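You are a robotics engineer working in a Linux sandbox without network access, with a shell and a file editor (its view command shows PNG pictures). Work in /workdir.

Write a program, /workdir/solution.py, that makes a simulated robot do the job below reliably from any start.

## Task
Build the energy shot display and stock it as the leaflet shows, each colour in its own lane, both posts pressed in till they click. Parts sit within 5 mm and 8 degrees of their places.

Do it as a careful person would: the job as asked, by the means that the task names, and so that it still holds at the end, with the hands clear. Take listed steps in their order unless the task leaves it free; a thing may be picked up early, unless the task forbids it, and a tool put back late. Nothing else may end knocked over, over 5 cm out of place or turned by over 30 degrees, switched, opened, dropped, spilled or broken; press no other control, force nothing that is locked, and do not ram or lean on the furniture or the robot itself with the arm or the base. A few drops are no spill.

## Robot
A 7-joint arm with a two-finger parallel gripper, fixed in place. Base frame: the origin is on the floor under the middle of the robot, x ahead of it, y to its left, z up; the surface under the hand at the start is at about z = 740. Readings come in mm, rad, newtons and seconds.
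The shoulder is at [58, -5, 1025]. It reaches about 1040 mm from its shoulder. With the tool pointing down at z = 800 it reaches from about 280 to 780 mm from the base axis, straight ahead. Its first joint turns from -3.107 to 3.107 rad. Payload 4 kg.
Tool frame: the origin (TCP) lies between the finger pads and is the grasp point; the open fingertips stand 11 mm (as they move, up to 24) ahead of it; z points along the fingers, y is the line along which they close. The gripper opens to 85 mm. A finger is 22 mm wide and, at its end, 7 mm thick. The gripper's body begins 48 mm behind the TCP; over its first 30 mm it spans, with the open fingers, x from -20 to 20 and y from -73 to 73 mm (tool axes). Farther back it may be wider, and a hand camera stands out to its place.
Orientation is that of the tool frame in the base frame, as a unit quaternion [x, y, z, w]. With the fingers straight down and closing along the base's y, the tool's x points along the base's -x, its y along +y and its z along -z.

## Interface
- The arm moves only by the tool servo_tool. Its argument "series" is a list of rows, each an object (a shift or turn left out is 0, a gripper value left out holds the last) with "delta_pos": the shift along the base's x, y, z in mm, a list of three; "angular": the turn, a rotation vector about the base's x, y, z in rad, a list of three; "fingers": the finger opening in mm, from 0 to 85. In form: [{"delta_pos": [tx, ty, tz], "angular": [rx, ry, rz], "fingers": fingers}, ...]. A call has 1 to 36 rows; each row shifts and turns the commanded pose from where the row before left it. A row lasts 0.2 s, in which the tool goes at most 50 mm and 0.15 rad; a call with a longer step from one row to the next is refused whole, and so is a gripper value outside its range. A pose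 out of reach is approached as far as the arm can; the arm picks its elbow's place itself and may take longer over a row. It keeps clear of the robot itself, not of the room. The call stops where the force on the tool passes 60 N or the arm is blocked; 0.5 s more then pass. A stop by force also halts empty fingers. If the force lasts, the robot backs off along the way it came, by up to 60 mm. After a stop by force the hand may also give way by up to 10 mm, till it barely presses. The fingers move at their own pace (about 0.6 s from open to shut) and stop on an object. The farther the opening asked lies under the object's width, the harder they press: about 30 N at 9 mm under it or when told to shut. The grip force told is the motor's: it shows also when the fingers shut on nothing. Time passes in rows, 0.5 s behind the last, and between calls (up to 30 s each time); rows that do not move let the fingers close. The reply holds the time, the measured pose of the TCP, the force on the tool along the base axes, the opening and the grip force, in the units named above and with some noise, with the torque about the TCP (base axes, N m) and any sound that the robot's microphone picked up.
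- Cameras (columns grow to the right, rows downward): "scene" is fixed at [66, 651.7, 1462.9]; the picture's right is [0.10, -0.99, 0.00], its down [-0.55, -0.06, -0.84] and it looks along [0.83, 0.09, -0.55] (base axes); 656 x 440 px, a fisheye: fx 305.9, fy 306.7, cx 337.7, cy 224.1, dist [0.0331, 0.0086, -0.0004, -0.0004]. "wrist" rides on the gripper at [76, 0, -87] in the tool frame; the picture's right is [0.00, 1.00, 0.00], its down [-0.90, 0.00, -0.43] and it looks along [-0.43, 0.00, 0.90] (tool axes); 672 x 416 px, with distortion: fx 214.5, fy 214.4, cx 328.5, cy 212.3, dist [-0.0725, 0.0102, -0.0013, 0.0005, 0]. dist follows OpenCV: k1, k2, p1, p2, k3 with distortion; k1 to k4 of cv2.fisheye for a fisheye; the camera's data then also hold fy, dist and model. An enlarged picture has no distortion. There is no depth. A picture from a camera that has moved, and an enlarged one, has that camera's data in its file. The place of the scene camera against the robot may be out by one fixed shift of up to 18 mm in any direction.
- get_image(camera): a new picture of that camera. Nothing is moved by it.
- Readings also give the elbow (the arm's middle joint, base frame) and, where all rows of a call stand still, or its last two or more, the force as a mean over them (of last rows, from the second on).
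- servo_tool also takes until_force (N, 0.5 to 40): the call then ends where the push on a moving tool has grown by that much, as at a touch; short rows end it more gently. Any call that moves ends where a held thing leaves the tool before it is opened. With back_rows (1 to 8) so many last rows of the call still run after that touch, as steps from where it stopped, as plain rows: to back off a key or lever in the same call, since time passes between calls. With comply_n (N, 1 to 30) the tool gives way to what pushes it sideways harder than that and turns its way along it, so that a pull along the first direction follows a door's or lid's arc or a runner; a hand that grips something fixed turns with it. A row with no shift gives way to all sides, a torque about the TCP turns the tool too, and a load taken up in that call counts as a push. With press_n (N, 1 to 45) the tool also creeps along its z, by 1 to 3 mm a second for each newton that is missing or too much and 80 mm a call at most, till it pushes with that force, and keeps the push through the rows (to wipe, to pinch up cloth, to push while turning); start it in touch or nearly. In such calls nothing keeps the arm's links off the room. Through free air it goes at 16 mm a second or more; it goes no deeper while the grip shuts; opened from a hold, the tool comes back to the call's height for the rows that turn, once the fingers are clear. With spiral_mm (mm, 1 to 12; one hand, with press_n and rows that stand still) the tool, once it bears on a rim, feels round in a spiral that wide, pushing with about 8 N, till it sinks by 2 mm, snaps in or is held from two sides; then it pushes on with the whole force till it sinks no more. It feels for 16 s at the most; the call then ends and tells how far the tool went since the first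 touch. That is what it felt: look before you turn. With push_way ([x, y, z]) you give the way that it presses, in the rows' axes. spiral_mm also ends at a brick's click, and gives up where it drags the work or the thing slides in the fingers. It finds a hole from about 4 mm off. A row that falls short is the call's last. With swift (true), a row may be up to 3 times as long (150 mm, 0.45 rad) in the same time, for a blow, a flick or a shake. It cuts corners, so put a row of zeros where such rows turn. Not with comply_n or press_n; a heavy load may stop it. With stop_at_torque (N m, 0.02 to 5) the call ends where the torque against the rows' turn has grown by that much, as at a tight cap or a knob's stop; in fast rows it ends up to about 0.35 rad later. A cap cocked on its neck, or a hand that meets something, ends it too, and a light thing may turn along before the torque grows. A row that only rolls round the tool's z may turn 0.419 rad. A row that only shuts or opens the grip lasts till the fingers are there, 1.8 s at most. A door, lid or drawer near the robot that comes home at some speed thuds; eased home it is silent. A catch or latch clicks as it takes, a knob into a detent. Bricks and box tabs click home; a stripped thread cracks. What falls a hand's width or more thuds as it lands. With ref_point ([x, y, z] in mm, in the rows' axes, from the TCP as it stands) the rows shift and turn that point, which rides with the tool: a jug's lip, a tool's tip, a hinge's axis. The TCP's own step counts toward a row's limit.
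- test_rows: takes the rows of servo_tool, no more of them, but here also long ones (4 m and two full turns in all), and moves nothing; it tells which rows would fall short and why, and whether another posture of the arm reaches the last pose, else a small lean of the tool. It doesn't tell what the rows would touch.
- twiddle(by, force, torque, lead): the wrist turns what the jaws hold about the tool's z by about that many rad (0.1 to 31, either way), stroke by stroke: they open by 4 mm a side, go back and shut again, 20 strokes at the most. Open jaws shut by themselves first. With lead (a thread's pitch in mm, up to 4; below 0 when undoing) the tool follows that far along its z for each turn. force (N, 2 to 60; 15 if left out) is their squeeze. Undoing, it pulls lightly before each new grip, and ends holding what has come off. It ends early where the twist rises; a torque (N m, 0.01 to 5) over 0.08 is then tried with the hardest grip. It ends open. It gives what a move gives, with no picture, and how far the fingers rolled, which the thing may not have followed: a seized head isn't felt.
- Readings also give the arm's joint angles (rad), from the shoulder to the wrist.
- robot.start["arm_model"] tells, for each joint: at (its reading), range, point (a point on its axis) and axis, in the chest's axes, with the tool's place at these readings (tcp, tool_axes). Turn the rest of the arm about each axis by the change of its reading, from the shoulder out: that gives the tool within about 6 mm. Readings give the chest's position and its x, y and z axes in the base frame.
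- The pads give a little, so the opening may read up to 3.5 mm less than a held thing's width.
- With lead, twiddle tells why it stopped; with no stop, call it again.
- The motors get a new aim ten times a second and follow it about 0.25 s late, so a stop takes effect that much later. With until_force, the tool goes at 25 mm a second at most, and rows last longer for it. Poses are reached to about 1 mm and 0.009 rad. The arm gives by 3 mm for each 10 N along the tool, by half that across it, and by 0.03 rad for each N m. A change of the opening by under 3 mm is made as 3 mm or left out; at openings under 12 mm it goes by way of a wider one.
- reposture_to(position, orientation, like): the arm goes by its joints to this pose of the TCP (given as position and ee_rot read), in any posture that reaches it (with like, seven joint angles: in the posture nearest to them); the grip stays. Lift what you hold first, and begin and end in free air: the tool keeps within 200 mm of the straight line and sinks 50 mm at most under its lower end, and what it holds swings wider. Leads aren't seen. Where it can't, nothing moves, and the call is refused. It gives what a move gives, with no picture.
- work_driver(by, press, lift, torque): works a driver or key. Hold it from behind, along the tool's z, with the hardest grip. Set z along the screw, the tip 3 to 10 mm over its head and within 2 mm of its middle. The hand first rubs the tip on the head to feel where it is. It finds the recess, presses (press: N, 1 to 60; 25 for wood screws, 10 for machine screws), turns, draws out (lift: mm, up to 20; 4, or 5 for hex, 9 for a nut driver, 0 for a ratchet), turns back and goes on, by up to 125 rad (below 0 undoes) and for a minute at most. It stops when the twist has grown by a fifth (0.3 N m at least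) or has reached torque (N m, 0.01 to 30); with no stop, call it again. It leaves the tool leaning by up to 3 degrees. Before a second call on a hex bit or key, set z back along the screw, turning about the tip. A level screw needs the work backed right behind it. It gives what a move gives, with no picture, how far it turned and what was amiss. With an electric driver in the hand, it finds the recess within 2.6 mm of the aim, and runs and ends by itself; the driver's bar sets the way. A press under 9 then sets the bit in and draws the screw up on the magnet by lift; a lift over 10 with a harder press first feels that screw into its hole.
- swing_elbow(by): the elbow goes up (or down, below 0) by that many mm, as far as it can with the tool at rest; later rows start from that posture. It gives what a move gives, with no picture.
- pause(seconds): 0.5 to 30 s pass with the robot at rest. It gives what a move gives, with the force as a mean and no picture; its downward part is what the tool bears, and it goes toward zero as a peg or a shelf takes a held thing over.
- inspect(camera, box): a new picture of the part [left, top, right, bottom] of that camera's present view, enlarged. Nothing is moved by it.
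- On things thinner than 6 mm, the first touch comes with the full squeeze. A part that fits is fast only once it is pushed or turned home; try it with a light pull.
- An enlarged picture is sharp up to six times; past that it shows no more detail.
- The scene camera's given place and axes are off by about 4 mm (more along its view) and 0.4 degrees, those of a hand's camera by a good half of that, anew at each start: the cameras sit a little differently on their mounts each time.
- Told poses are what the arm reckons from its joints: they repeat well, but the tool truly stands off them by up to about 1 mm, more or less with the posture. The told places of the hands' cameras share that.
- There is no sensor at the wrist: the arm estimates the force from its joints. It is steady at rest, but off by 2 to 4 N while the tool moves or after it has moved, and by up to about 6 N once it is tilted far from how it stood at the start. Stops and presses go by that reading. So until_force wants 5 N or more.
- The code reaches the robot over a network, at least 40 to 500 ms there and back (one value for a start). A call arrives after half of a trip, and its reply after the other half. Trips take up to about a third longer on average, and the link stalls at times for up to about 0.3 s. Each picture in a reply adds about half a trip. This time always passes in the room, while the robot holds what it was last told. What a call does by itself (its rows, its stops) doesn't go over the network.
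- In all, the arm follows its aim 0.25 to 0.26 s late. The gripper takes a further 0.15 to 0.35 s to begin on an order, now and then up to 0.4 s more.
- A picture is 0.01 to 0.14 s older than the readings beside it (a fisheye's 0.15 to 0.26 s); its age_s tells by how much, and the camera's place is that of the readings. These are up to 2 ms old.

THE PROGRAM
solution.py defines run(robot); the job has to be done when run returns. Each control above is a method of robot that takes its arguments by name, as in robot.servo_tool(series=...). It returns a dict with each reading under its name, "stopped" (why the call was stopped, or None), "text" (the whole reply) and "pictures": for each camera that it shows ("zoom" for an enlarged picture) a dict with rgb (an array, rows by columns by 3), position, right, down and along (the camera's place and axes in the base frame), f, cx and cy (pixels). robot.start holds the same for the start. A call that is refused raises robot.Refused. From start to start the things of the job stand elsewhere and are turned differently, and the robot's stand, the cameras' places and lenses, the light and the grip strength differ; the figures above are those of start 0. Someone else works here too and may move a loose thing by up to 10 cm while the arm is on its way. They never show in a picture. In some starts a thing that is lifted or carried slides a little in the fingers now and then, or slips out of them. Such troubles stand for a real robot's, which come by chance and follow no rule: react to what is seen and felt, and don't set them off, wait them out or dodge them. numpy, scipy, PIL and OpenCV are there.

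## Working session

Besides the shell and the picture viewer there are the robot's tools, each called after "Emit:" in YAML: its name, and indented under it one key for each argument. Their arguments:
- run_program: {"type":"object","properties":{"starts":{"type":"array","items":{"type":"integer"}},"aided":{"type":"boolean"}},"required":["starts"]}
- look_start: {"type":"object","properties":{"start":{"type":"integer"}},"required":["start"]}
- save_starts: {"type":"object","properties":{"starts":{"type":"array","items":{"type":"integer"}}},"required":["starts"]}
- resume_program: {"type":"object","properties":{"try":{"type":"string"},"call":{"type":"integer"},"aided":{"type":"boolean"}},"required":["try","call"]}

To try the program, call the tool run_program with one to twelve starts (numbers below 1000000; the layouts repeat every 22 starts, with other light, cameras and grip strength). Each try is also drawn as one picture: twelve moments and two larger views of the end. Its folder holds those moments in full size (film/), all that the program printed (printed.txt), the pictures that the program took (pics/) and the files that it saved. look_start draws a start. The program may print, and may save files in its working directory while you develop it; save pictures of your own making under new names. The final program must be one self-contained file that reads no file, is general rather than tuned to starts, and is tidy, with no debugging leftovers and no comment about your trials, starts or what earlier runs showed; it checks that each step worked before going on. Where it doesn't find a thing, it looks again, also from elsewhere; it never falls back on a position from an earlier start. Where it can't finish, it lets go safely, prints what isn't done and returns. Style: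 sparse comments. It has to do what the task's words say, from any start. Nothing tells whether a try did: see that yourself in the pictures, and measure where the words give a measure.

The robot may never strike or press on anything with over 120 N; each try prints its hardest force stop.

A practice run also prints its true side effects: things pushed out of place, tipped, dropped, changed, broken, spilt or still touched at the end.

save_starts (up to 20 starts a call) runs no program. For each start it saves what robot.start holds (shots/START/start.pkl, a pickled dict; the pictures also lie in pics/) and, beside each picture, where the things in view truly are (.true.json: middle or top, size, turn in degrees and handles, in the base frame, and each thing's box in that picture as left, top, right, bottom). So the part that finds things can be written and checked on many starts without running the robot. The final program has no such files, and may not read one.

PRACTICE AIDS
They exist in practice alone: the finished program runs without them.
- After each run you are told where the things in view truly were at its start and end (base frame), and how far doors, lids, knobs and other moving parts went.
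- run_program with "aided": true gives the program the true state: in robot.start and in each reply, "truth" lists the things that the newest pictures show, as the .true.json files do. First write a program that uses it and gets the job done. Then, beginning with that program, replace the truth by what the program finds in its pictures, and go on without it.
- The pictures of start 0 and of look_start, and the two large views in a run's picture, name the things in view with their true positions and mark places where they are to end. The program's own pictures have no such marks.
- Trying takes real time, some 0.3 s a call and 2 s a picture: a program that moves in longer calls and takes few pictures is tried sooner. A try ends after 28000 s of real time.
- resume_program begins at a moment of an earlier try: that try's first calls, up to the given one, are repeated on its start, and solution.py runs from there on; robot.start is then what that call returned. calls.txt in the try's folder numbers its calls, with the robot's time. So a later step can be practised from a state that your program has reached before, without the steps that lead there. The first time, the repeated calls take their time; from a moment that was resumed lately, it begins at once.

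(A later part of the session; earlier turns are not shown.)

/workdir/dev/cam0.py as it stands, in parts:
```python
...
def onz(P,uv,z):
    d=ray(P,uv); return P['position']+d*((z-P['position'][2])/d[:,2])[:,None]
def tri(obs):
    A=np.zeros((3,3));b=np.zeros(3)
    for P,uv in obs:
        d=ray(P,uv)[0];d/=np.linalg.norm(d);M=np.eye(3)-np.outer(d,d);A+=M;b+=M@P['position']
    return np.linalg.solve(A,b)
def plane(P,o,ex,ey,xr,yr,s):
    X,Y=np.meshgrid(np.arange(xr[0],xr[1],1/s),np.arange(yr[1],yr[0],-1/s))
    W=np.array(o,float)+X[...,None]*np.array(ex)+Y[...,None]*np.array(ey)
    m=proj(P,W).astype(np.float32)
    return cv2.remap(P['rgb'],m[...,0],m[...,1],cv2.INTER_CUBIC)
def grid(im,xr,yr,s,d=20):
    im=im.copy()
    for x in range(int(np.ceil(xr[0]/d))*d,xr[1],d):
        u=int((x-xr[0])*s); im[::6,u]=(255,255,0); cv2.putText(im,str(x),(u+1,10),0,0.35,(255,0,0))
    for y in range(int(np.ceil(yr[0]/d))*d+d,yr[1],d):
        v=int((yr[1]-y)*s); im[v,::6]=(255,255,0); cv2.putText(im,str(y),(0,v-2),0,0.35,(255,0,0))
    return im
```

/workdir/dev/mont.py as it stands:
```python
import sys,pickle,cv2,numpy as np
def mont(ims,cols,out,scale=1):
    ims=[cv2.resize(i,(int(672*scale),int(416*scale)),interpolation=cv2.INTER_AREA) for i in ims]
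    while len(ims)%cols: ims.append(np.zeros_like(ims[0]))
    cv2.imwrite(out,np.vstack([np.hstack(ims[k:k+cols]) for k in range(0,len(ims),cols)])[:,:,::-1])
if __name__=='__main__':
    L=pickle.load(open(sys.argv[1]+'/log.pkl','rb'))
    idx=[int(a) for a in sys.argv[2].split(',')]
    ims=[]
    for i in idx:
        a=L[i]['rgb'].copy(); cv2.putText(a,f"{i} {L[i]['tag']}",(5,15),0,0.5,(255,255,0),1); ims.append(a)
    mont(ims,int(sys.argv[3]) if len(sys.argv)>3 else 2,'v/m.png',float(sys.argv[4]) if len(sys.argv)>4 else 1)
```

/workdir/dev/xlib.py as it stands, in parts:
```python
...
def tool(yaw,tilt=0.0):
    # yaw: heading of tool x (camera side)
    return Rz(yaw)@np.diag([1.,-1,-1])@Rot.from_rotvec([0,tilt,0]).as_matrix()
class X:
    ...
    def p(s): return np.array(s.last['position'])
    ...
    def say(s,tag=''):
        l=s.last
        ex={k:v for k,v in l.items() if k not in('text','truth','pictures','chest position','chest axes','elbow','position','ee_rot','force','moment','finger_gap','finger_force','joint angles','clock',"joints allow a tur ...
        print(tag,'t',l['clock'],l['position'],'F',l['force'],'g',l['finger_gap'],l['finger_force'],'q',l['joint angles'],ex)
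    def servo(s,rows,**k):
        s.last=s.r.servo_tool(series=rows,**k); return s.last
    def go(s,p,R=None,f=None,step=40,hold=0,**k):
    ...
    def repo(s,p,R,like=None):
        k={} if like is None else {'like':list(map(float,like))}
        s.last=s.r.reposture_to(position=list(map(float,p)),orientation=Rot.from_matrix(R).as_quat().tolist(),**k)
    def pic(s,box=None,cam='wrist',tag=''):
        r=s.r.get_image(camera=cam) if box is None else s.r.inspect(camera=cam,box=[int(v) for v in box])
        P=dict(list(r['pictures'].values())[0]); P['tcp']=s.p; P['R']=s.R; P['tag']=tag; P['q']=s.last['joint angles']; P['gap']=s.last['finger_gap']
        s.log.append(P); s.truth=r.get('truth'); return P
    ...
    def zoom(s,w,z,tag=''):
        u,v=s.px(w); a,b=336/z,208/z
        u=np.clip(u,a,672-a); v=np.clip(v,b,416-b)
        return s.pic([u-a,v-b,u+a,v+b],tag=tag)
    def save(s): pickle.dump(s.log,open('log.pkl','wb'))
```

View /workdir/v/m.png

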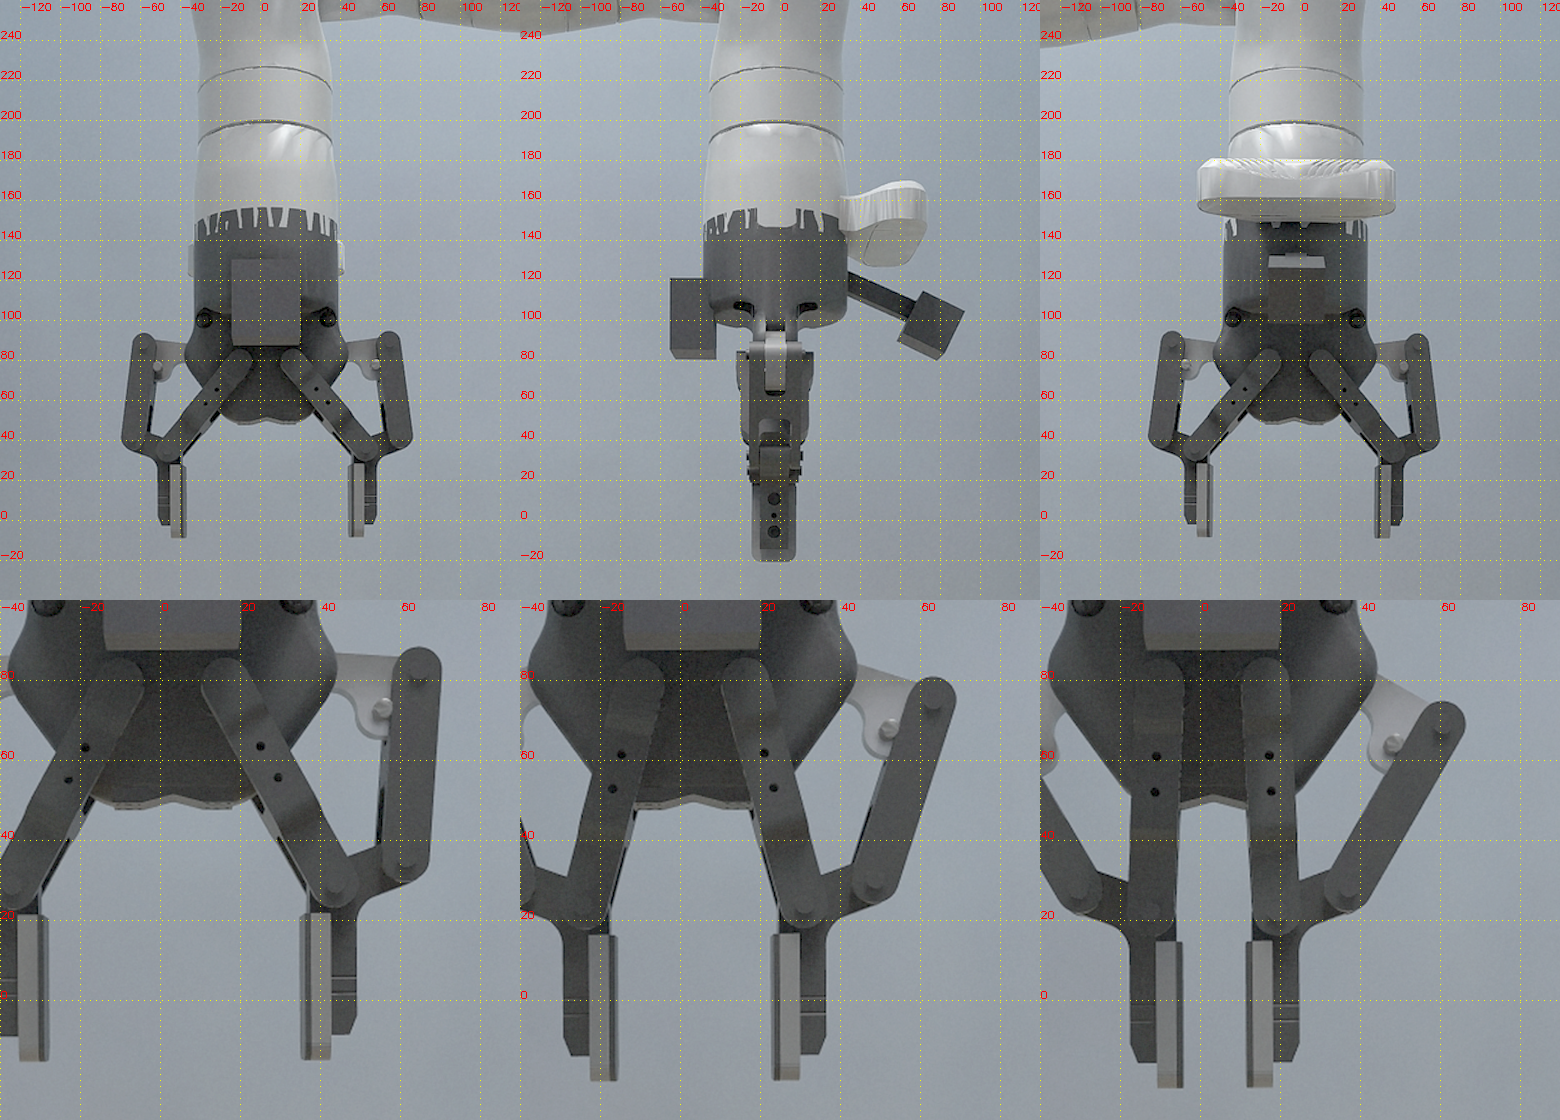

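```bash
cd /workdir
python3 -c "
import sys;sys.path.insert(0,'dev')
from cam0 import *
L=pickle.load(open('runs/003_start0/log.pkl','rb'))
print(tri([(L[33],(301,238)),(L[31],(364,305))]), tri([(L[33],(299,126)),(L[31],(358,258))]), onz(L[33],[(299,126),(389,115)],765))
"
cat dev/xlib.py > solution.py; cat >> solution.py <<'EOF'
def run(robot):
    x=X(robot)
    x.repo([480,0,1080],tool(0.0),[0.,0.6,0,1.4,0,1.2,0])
    def view(w,yaw,el,dist,zs,tag,off=0.35):
        # camera looks at w from heading yaw, elevation el, w lying off rad above the optical axis
        w=np.array(w,float); o=w+dist*np.array([np.cos(yaw)*np.cos(el),np.sin(yaw)*np.cos(el),np.sin(el)])
        t=(np.pi/2-el)+off-0.445
        R=tool(yaw,-t); p=o-R@[75.4,0,-87]
        x.go([x.p[0],x.p[1],1080],x.R); x.go([p[0],p[1],1080],R); x.go(p,R,hold=3); x.pic(tag=tag)
        for z in zs: x.zoom(w,z,tag)
    view([530,-275,830],1.9,0.75,330,[2.3],'post',0.1)
    view([530,-275,830],0.6,0.9,330,[2.3],'post',0.2)
    view([530,-275,830],2.5,1.2,300,[2.3],'post',0.3)
    view([709,104,790],2.6,0.55,260,[3.5],'bottle',0.0)
    view([440,480,770],-1.675,0.8,330,[2],'rack',0.1)
    view([440,480,770],3.037,0.8,330,[2],'rack',0.1)
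    view([430,480,770],1.466,1.57,330,[1.5],'rack',0.3)
    x.save()
EOF
```

```text
[ 497.29365123 -227.02993747  881.47552614] [ 499.64329063 -208.12530691  776.33430503] [[ 498.36469068 -216.69412175  765.        ]
 [ 579.41625939 -210.8066515   765.        ]]
```

Emit:
run_program:
  starts: [0]
  aided: true

```text
start 0: the program ran to its end; ended at 60 s after 36 calls; force stops 0; side effects: none; picture: runs/006_start0/film.png
truly, at the start (base frame, mm): display foot middle [493.0, 165.0, 754.0], turned -91.0 degrees; lane divider middle [443.0, 554.0, 773.0], turned -6.0 degrees; lane divider middle [438.0, 504.0, 773.0], turned -6.0 degrees; lane divider middle [433.0, 455.0, 773.0], turned -6.0 degrees; lane divider middle [428.0, 405.0, 773.0], turned -6.0 degrees; yellow panel middle [550.0, 468.0, 786.0], turned -96.0 degrees; header sign middle [326.0, 149.0, 765.0], turned 98.0 degrees; orange price tag middle [291.0, 494.0, 770.0], turned -96.0 degrees; orange shot bottle middle [438.0, -329.0, 787.0], turned -22.0 degrees; orange shot bottle middle [334.0, -264.0, 787.0], turned 1.0 degrees; orange shot bottle middle [611.0, -347.0, 787.0], turned -1.0 degrees; green price tag middle [317.0, 403.0, 770.0], turned -96.0 degrees; green shot bottle middle [674.0, -100.0, 787.0], turned -159.0 degrees; green shot bottle middle [709.0, 104.0, 787.0], turned -75.0 degrees; green shot bottle middle [314.0, -201.0, 787.0], turned -2.0 degrees; purple price tag middle [335.0, 578.0, 770.0], turned -96.0 degrees
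truly, at the end (base frame, mm): display foot middle [493.0, 165.0, 754.0], turned -91.0 degrees; lane divider middle [443.0, 554.0, 773.0], turned -6.0 degrees; lane divider middle [438.0, 504.0, 773.0], turned -6.0 degrees; lane divider middle [433.0, 455.0, 773.0], turned -6.0 degrees; lane divider middle [428.0, 405.0, 773.0], turned -6.0 degrees; yellow panel middle [550.0, 468.0, 786.0], turned -96.0 degrees; header sign middle [326.0, 149.0, 765.0], turned 98.0 degrees; orange price tag middle [291.0, 494.0, 770.0], turned -96.0 degrees; orange shot bottle middle [438.0, -329.0, 787.0], turned -22.0 degrees; orange shot bottle middle [334.0, -264.0, 787.0], turned 1.0 degrees; orange shot bottle middle [611.0, -347.0, 787.0], turned -1.0 degrees; green price tag middle [317.0, 403.0, 770.0], turned -96.0 degrees; green shot bottle middle [674.0, -100.0, 787.0], turned -159.0 degrees; green shot bottle middle [314.0, -201.0, 787.0], turned -2.0 degrees; purple price tag middle [335.0, 578.0, 770.0], turned -96.0 degrees; purple shot bottle middle [395.0, -183.0, 787.0], turned -163.0 degrees
  err [-0.2  0.7  0. ] [ 0.     0.    -0.002] None
  err [-0.4 -0.4  0.2] [ 0.0001  0.0027 -0.0034] None
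  err [-0.8 -0.7 -0.2] [ 0.0005  0.0007 -0.    ] None
  err [-0.2  0.5  0.9] [-0.0005  0.0027 -0.0007] None
  err [-17.1  10.2  -0.8] [ 0.0053 -0.0037 -0.1774] None
  err [-10.4   4.8  19.6] [ 0.0078  0.0042 -0.0926] None
  err [-0.2  0.4 -9.2] [ 0.0108  0.0231 -0.0024] None
  err [0.8 0.6 1.6] [ 0.0031 -0.0009 -0.0022] None
  err [-0.6 -0.3 -0.7] [ 0.001  -0.0002 -0.0005] None
  err [ 0.3 -0.2  0.3] [0. 0. 0.] None
  err [ 0.6 -1.4  0.1] [-0.0061  0.0004 -0.0006] None
  err [-0.1  1.5  0.5] [ 0.0026 -0.002   0.0039] None
  err [-0.1 -0.6  0.5] [-0.0018 -0.0015 -0.0022] None
  err [1.3 1.  0. ] [-0.0036  0.0022  0.0004] None
  err [-0.7 -0.6 -0. ] [ 0.0022  0.0022 -0.001 ] None
  err [ 0.5 -0.5 -1.4] [0. 0. 0.] None
  err [0.1 0.9 1.5] [-0.0091  0.0005  0.004 ] None
  err [-0.4 -0.6 -0.7] [ 0.0022 -0.002  -0.0017] None
  err [-0.2  0.3 -1. ] [ 0.0001  0.002  -0.    ] None
  err [0.8 0.3 0.2] [ 0.0023 -0.002   0.0001] None
  err [-0.3 -0.1  0.1] [-0.002  -0.003  -0.0028] None
```

```bash
cd /workdir; python3 dev/mont.py runs/006_start0 1,3,5,7,9,13
```

```text
(no output)
```

View /workdir/v/m.png

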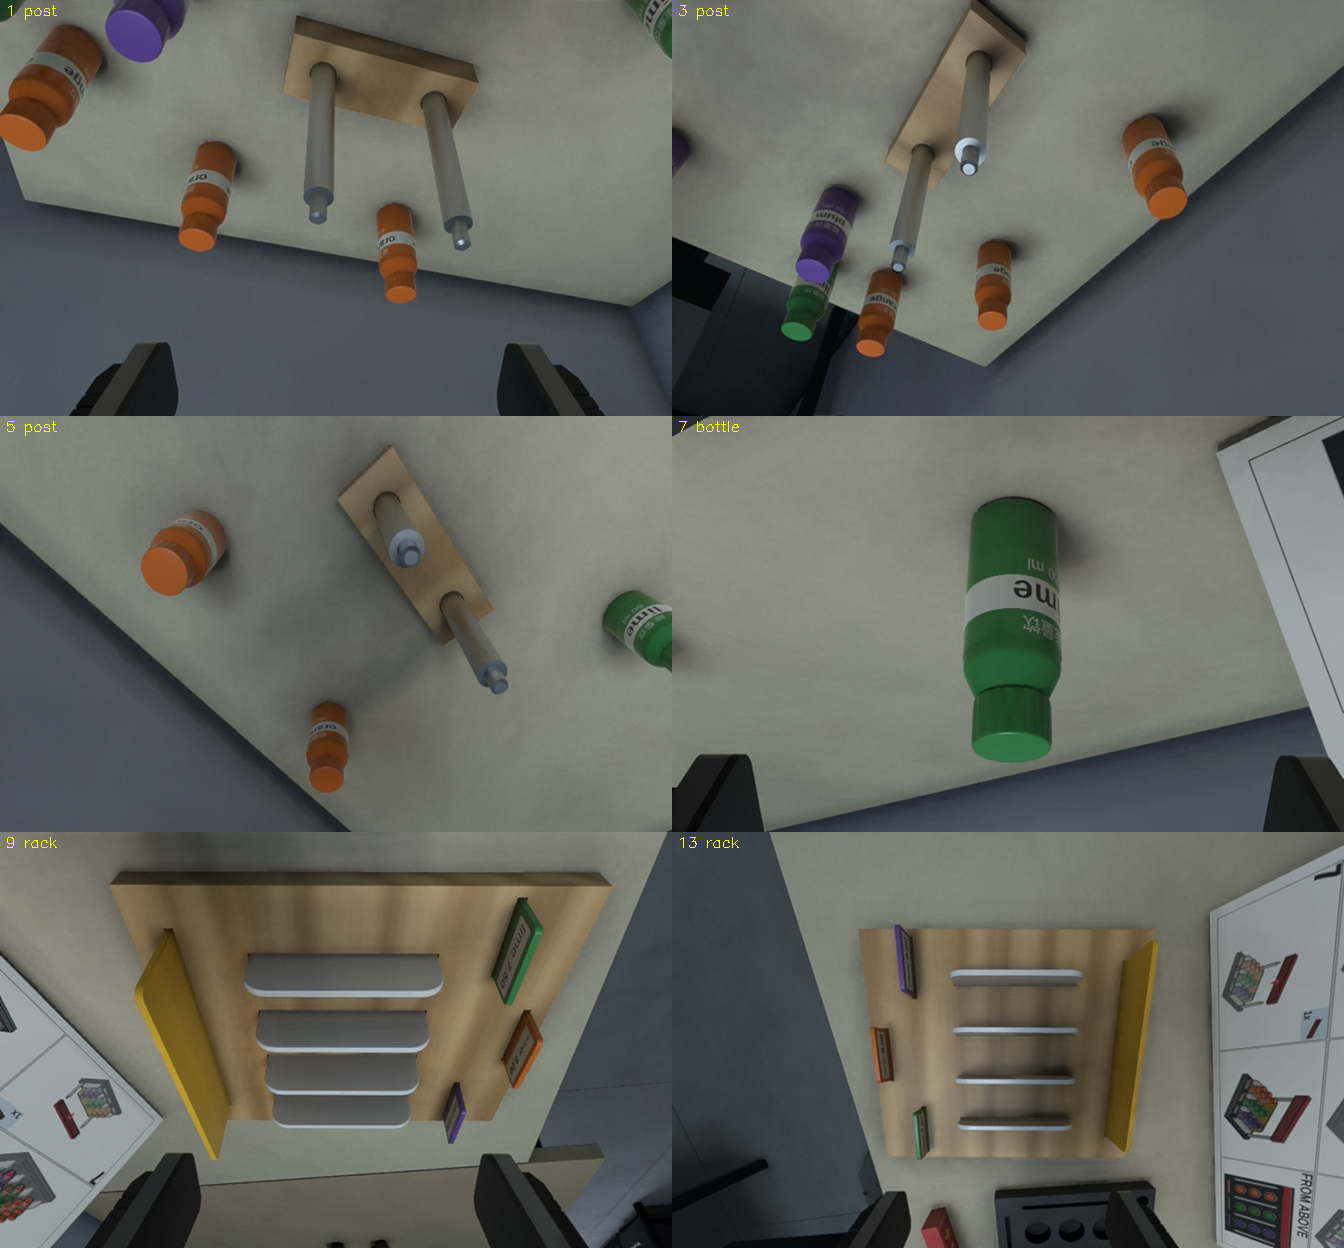

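```bash
cd /workdir; python3 -c "
import sys;sys.path.insert(0,'dev')
from cam0 import *
np.set_printoptions(precision=1,suppress=True)
L=pickle.load(open('runs/006_start0/log.pkl','rb'))
A,B,C=L[1],L[3],L[5]
p1=tri([(A,(317.5,216.5)),(B,(226,266.5)),(C,(411,141))]); p2=tri([(A,(462,243.5)),(B,(296.5,168)),(C,(501,270))]); print(p1,p2,np.linalg.norm(p1-p2))
c=[tri([(A,(283,94)),(B,(213,157)),(C,(337,82))]),tri([(A,(291,33)),(C,(394,36))]),tri([(A,(479,83)),(B,(354,50)),(C,(494,193))])];print(c,np.linalg.norm(c[0]-c[1]),np.linalg.norm(c[2]-c[1]))
D,E=L[9],L[13]
r=[tri([(D,(110,53)),(E,(461,325))]),tri([(D,(613,54)),(E,(216,325))]),tri([(D,(492,289)),(E,(187,98))])]
a=np.radians(-95.7);ex=np.array([np.cos(a),np.sin(a),0]);ey=np.array([-np.sin(a),np.cos(a),0]);o=np.array([435.5,479.5,740])
print([np.array([(q-o)@ex,(q-o)@ey,q[2]-740]) for q in r])
def side(P,p,xr,yr,s,d=10):
    v=P['position']-p;v[2]=0;v/=np.linalg.norm(v)
    return grid(plane(P,[p[0],p[1],740],[-v[1],v[0],0],[0,0,1],xr,yr,s),xr,yr,s,d)
im=np.hstack([side(A,p1,(-30,30),(0,180),4),side(L[7],np.array([709,104,790.]),(-30,30),(-10,110),6),
 np.vstack([grid(plane(D,o+75*ex+2.5*ex,ey,[0,0,1],(-110,110),(10,70),4),(-110,110),(10,70),4,10),
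 grid(plane(L[11],o+112.5*ey,ex,[0,0,1],(-110,110),(20,90),4),(-110,110),(20,90),4,10),
 grid(plane(L[11],o-147.5*ey,ex,[0,0,1],(-110,110),(10,60),4),(-110,110),(10,60),4,10)])])
cv2.imwrite('v/m.png',im[:,:,::-1])
import json
for s in range(20):
    T={}
    for cam in ('scene','wrist'):
        for t in json.load(open(f'shots/{s}/pics/000_{cam}.true.json'))['things']: T[(t['name'],tuple(t['centre']))]=t
    D=np.array([k[1] for k in T if 'divider' in k[0]]); Pn=[t for t in T.values() if 'panel' in t['name']][0]
    if len(D)<4: print(s,[ (k,T[k]['size']) for k in T if 'post' in k[0]]);continue
    o=D.mean(0);a=np.radians(Pn['yaw']);ex=np.array([np.cos(a),np.sin(a),0]);ey=np.array([-np.sin(a),np.cos(a),0])
    print(s,[(k[0][:3],round((k[1]-o)@ex,1),round((k[1]-o)@ey,1)) for k in sorted(T) if 'tag' in k[0] or 'panel' in k[0]],[ (k,T[k]['size']) for k in T if not any(w in k[0] for w in('tag','panel','bottle','foot','sign','divider'))])
" | sed 's/np.float64//g'
```

```text
[ 498.7 -214.1  897.4] [ 577.6 -209.   897.8] 79.06551596899968
[array([ 477.4, -217.8,  780.5]), array([ 474.9, -194.4,  767.3]), array([ 603.5, -200.8,  768. ])] 26.912256725976807 128.80840999222613
[array([123.4, 145.1,  23. ]), array([ 123.9, -158. ,   26. ]), array([-119.5, -157.8,   24.2])]
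0 [('gre', (88.5), (-109.9)), ('ora', (0.7), (-145.2)), ('pur', (-87.5), (-110.2)), ('yel', (-0.5), (115.1))] []
1 [('gre', (88.0), (-109.8)), ('ora', (0.6), (-144.6)), ('pur', (-88.3), (-109.9)), ('yel', (-0.3), (114.8))] []
2 [('gre', (88.1), (-110.0)), ('ora', (-0.2), (-144.7)), ('pur', (-88.3), (-110.1)), ('yel', (0.1), (115.5))] []
3 [('gre', (87.4), (-110.0)), ('ora', (-0.1), (-144.9)), ('pur', (-88.1), (-109.3)), ('yel', (0.8), (114.6))] []
4 [('gre', (89.1), (-109.5)), ('ora', (1.8), (-145.2)), ('pur', (-87.1), (-111.0)), ('yel', (-0.6), (115.2))] []
5 [('gre', (87.5), (-110.2)), ('ora', (-0.7), (-145.2)), ('pur', (-88.5), (-109.9)), ('yel', (0.5), (115.1))] []
6 [('gre', (87.6), (-110.2)), ('ora', (-1.2), (-144.4)), ('pur', (-88.8), (-109.5)), ('yel', (0.7), (115.3))] []
7 [('gre', (87.0), (-111.1)), ('ora', (-0.9), (-145.1)), ('pur', (-89.1), (-109.7)), ('yel', (1.1), (115.0))] []
8 [('gre', (87.7), (-111.0)), ('ora', (-0.6), (-145.8)), ('pur', (-88.1), (-110.1)), ('yel', (0.7), (114.1))] []
9 [('gre', (87.1), (-110.2)), ('ora', (-0.6), (-144.9)), ('pur', (-89.4), (-109.5)), ('yel', (0.3), (115.1))] []
10 [('gre', (88.9), (-109.1)), ('ora', (1.2), (-145.0)), ('pur', (-87.3), (-110.1)), ('yel', (-1.2), (115.0))] []
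11 [('gre', (88.8), (-109.6)), ('ora', (1.4), (-144.9)), ('pur', (-87.1), (-111.1)), ('yel', (-0.7), (114.4))] []
12 [('gre', (87.6), (-109.8)), ('ora', (0.3), (-145.0)), ('pur', (-87.8), (-109.9)), ('yel', (0.2), (115.4))] []
13 [('gre', (87.6), (-110.7)), ('ora', (-1.1), (-145.0)), ('pur', (-88.6), (-110.2)), ('yel', (0.3), (114.5))] []
14 [('gre', (87.3), (-110.9)), ('ora', (-0.6), (-145.0)), ('pur', (-88.6), (-109.3)), ('yel', (0.7), (114.8))] []
15 [('gre', (89.1), (-109.8)), ('ora', (0.5), (-145.3)), ('pur', (-86.9), (-110.7)), ('yel', (0.0), (114.8))] []
16 [('gre', (88.6), (-108.9)), ('ora', (1.1), (-144.7)), ('pur', (-87.7), (-110.3)), ('yel', (-0.2), (115.2))] []
17 [('gre', (87.5), (-109.5)), ('ora', (-0.3), (-144.3)), ('pur', (-88.6), (-109.0)), ('yel', (0.1), (115.3))] []
18 [('gre', (87.1), (-110.3)), ('ora', (-0.5), (-144.8)), ('pur', (-88.9), (-109.2)), ('yel', (0.0), (115.3))] []
19 [('gre', (88.0), (-109.6)), ('ora', (0.8), (-144.8)), ('pur', (-87.6), (-110.1)), ('yel', (-1.0), (115.1))] []
```

View /workdir/v/m.png

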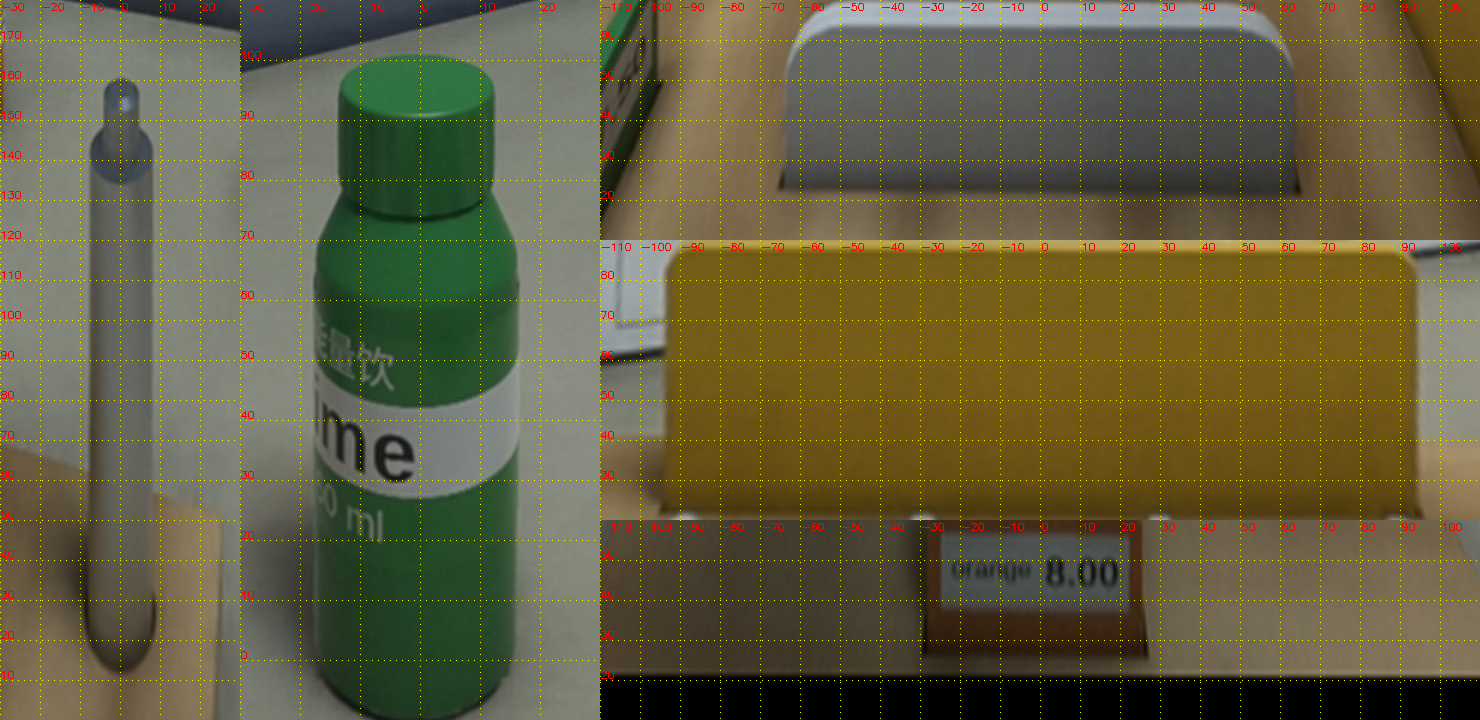

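```bash
cd /workdir
cat dev/xlib.py > solution.py; cat >> solution.py <<'EOF'
def run(robot):
    x=X(robot)
    x.repo([480,0,1080],tool(0.0),[0.,0.6,0,1.4,0,1.2,0])
    x.go([600,0,1200],tool(1.0,0.6)); x.go([600,100,1250],tool(2.1,1.75),hold=2); x.pic(tag='mast'); x.say()
    x.go([600,0,1200],tool(1.0,0.6));x.go([480,100,1000],tool(0.3))
    print(robot.test_rows(series=[{'delta_pos':[-7.7,40.4,0]}]*10)['text'])
    x.go([403,504,1000],tool(0.9),step=12,until_force=10); x.say(); x.pic(cam='scene')
    a=np.radians(120); ex=np.array([np.cos(a),np.sin(a),0]); ey=np.array([-np.sin(a),np.cos(a),0]); F=np.array([417,511,764.])
    g=F+40*ex-4*ey
    R=tool(a-np.pi/2)
    x.go(g+[0,0,50],R,f=68,hold=2); x.go(g+[0,0,5],R,step=4,until_force=8); x.say()
    x.servo([{'fingers':40},{}]); x.say(); x.pic(tag='grip')
    for i in range(4):
        x.servo([{'delta_pos':(ey*1.5).tolist()}]*4+[{}]*2); x.say()
    x.servo([{'delta_pos':[0,0,2]}]*8+[{}]*3); x.say()
    x.servo([{'delta_pos':[0,0,-2]}]*8+[{}]*3); x.say()
    x.servo([{'fingers':68},{}]); x.servo([{'delta_pos':[0,0,20]}]*4); x.say(); x.pic(tag='end')
    x.save()
EOF
```

```text
(no output)
```

Emit:
run_program:
  starts: [1]
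  aided: true

```text
start 1: the program ran to its end; ended at 56 s after 22 calls; force stops 0; side effects: none; picture: runs/007_start1/film.png
truly, at the start (base frame, mm): display foot middle [417.0, 511.0, 750.0], turned 120.0 degrees; lane divider middle [64.0, 755.0, 769.0], turned 39.0 degrees; lane divider middle [95.0, 716.0, 769.0], turned 39.0 degrees; lane divider middle [127.0, 677.0, 769.0], turned 39.0 degrees; lane divider middle [158.0, 638.0, 769.0], turned 39.0 degrees; yellow panel middle [200.0, 769.0, 782.0], turned -51.0 degrees; header sign middle [308.0, 366.0, 761.0], turned 133.0 degrees; orange price tag middle [-1.0, 605.0, 766.0], turned -51.0 degrees; orange shot bottle middle [432.0, 129.0, 783.0], turned -70.0 degrees; orange shot bottle middle [720.0, 136.0, 783.0], turned -126.0 degrees; orange shot bottle middle [573.0, 315.0, 783.0], turned 102.0 degrees; green price tag middle [81.0, 559.0, 766.0], turned -51.0 degrees; green shot bottle middle [557.0, 215.0, 783.0], turned -40.0 degrees; green shot bottle middle [491.0, 279.0, 783.0], turned -83.0 degrees; green shot bottle middle [592.0, 58.0, 783.0], turned 18.0 degrees; purple price tag middle [-30.0, 696.0, 766.0], turned -51.0 degrees
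truly, at the end (base frame, mm): display foot middle [396.0, 499.0, 750.0], turned 120.0 degrees; lane divider middle [64.0, 755.0, 769.0], turned 39.0 degrees; lane divider middle [95.0, 716.0, 769.0], turned 39.0 degrees; lane divider middle [127.0, 677.0, 769.0], turned 39.0 degrees; lane divider middle [158.0, 638.0, 769.0], turned 39.0 degrees; yellow panel middle [200.0, 769.0, 782.0], turned -51.0 degrees; header sign middle [308.0, 366.0, 761.0], turned 133.0 degrees; orange price tag middle [-1.0, 605.0, 766.0], turned -51.0 degrees; orange shot bottle middle [432.0, 129.0, 783.0], turned -70.0 degrees; orange shot bottle middle [720.0, 136.0, 783.0], turned -126.0 degrees; orange shot bottle middle [573.0, 315.0, 783.0], turned 102.0 degrees; green price tag middle [81.0, 559.0, 766.0], turned -51.0 degrees; green shot bottle middle [557.0, 215.0, 783.0], turned -40.0 degrees; green shot bottle middle [491.0, 279.0, 783.0], turned -83.0 degrees; green shot bottle middle [592.0, 58.0, 783.0], turned 18.0 degrees; purple price tag middle [-30.0, 696.0, 766.0], turned -51.0 degrees
easured one'}
  err [-9.9  9.  -1.2] [ 0.027  -0.0193  0.0286] stopped in row 1: the arm was blocked; the commanded pose is now the measured one
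  err [ 0.6 -1.8 -2.4] [-0.0006  0.004  -0.001 ] None
every row is in reach
  err [0.8 0.1 1.3] [ 0.0007 -0.0107  0.0067] None
 t 32.9 [403.8, 504.1, 1001.3] F [-1.5, 1.9, 1.8] g 85.1 0.1 q [0.702, 0.899, -0.82, 0.796, 0.602, 1.63, -0.36] {'hardest press of base, trunk or arm so far': '37 N', 'stops so far': 3}
  err [ 0.2  0.7 -0.1] [ 0.      0.     -0.0003] None
  err [-0.3 -1.2  0. ] [ 0.0005 -0.0019 -0.0003] None
 t 38.2 [400.2, 546.4, 769.0] F [-0.1, 1.0, 1.6] g 67.8 0.0 q [0.768, 1.157, -0.648, 0.988, 0.641, 1.173, -0.82] {'hardest press of base, trunk or arm so far': '37 N', 'stops so far': 3}
 t 39.8 [400.7, 547.7, 769.4] F [-0.7, 2.5, 0.2] g 51.5 29.3 q [0.77, 1.159, -0.648, 0.983, 0.642, 1.175, -0.815] {'mean force': [-0.4, 1.58, 0.48], 'hardest press of base, trunk or arm so far': '37 N', 'stops so far': 3}
 t 41.9 [399.2, 545.9, 769.5] F [5.5, 6.3, 1.4] g 51.5 28.9 q [0.766, 1.15, -0.646, 1.002, 0.644, 1.161, -0.824] {'mean force': [5.45, 6.32, 1.44], 'hardest press of base, trunk or arm so far': '37 N', 'stops so far': 3}
 t 43.7 [394.7, 542.2, 769.3] F [5.4, 6.6, 1.3] g 51.5 28.4 q [0.763, 1.138, -0.644, 1.037, 0.644, 1.141, -0.836] {'mean force': [5.45, 6.65, 1.28], 'hardest press of base, trunk or arm so far': '37 N', 'stops so far': 3}
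 t 45.6 [390.2, 538.8, 769.4] F [6.5, 6.3, 0.2] g 51.5 28.9 q [0.761, 1.126, -0.642, 1.066, 0.646, 1.127, -0.85] {'mean force': [6.57, 6.4, 0.22], 'hardest press of base, trunk or arm so far': '37 N', 'stops so far': 3}
 t 47.4 [385.3, 536.1, 769.4] F [6.8, 5.3, 0.6] g 51.5 28.8 q [0.752, 1.121, -0.658, 1.091, 0.663, 1.121, -0.871] {'mean force': [6.98, 5.81, 0.56], 'hardest press of base, trunk or arm so far': '37 N', 'stops so far': 3}
 t 50.2 [377.7, 536.1, 783.0] F [-1.4, 0.3, -15.3] g 51.5 29.1 q [0.759, 1.1, -0.663, 1.089, 0.644, 1.148, -0.876] {'mean force': [-0.5, 1.39, -14.77], 'hardest press of base, trunk or arm so far': '37 N', 'stops so far': 3}
 t 53.1 [379.7, 535.6, 769.5] F [-1.7, 0.1, -10.7] g 51.5 28.9 q [0.761, 1.119, -0.651, 1.094, 0.649, 1.124, -0.878] {'mean force': [-1.42, 1.11, -10.63], 'hardest press of base, trunk or arm so far': '37 N', 'stops so far': 3}
 t 56.0 [379.7, 535.3, 850.2] F [-0.1, 2.0, 1.3] g 68.5 0.0 q [0.752, 1.016, -0.698, 1.042, 0.613, 1.265, -0.85] {'hardest press of base, trunk or arm so far': '37 N', 'stops so far': 3}
```

```bash
cd /workdir; head -9 runs/007_start1/printed.txt; python3 dev/mont.py runs/007_start1 0,1,2,3 2 0.8
```

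```text
  err [-9.9  3.3 -6.3] [ 0.0259 -0.0397  0.0606] stopped in row 9: the arm was blocked; the commanded pose is now the measured one
  err [-11.5 -96.  -56.1] [ 1.2579 -0.0801  1.0033] stopped in row 1: the arm was blocked; the commanded pose is now the measured one
 t 12.3 [588.5, 4.0, 1193.9] F [-0.8, 1.0, 1.7] g 85.1 0.1 q [-0.876, 0.574, -1.22, 1.08, 0.152, 1.421, 0.777] {'stopped': 'stopped in row 1: the arm was blocked; the commanded pose is now the measured one', 'the forearm leant on something, up to 35 N': '', 'stops so far': 2, 'stopped in row 1': 'the arm was blocked; the commanded pose is now the measured one'}
  err [-9.9  9.  -1.2] [ 0.027  -0.0193  0.0286] stopped in row 1: the arm was blocked; the commanded pose is now the measured one
  err [ 0.6 -1.8 -2.4] [-0.0006  0.004  -0.001 ] None
every row is in reach
  err [0.8 0.1 1.3] [ 0.0007 -0.0107  0.0067] None
 t 32.9 [403.8, 504.1, 1001.3] F [-1.5, 1.9, 1.8] g 85.1 0.1 q [0.702, 0.899, -0.82, 0.796, 0.602, 1.63, -0.36] {'hardest press of base, trunk or arm so far': '37 N', 'stops so far': 3}
  err [ 0.2  0.7 -0.1] [ 0.      0.     -0.0003] None
```

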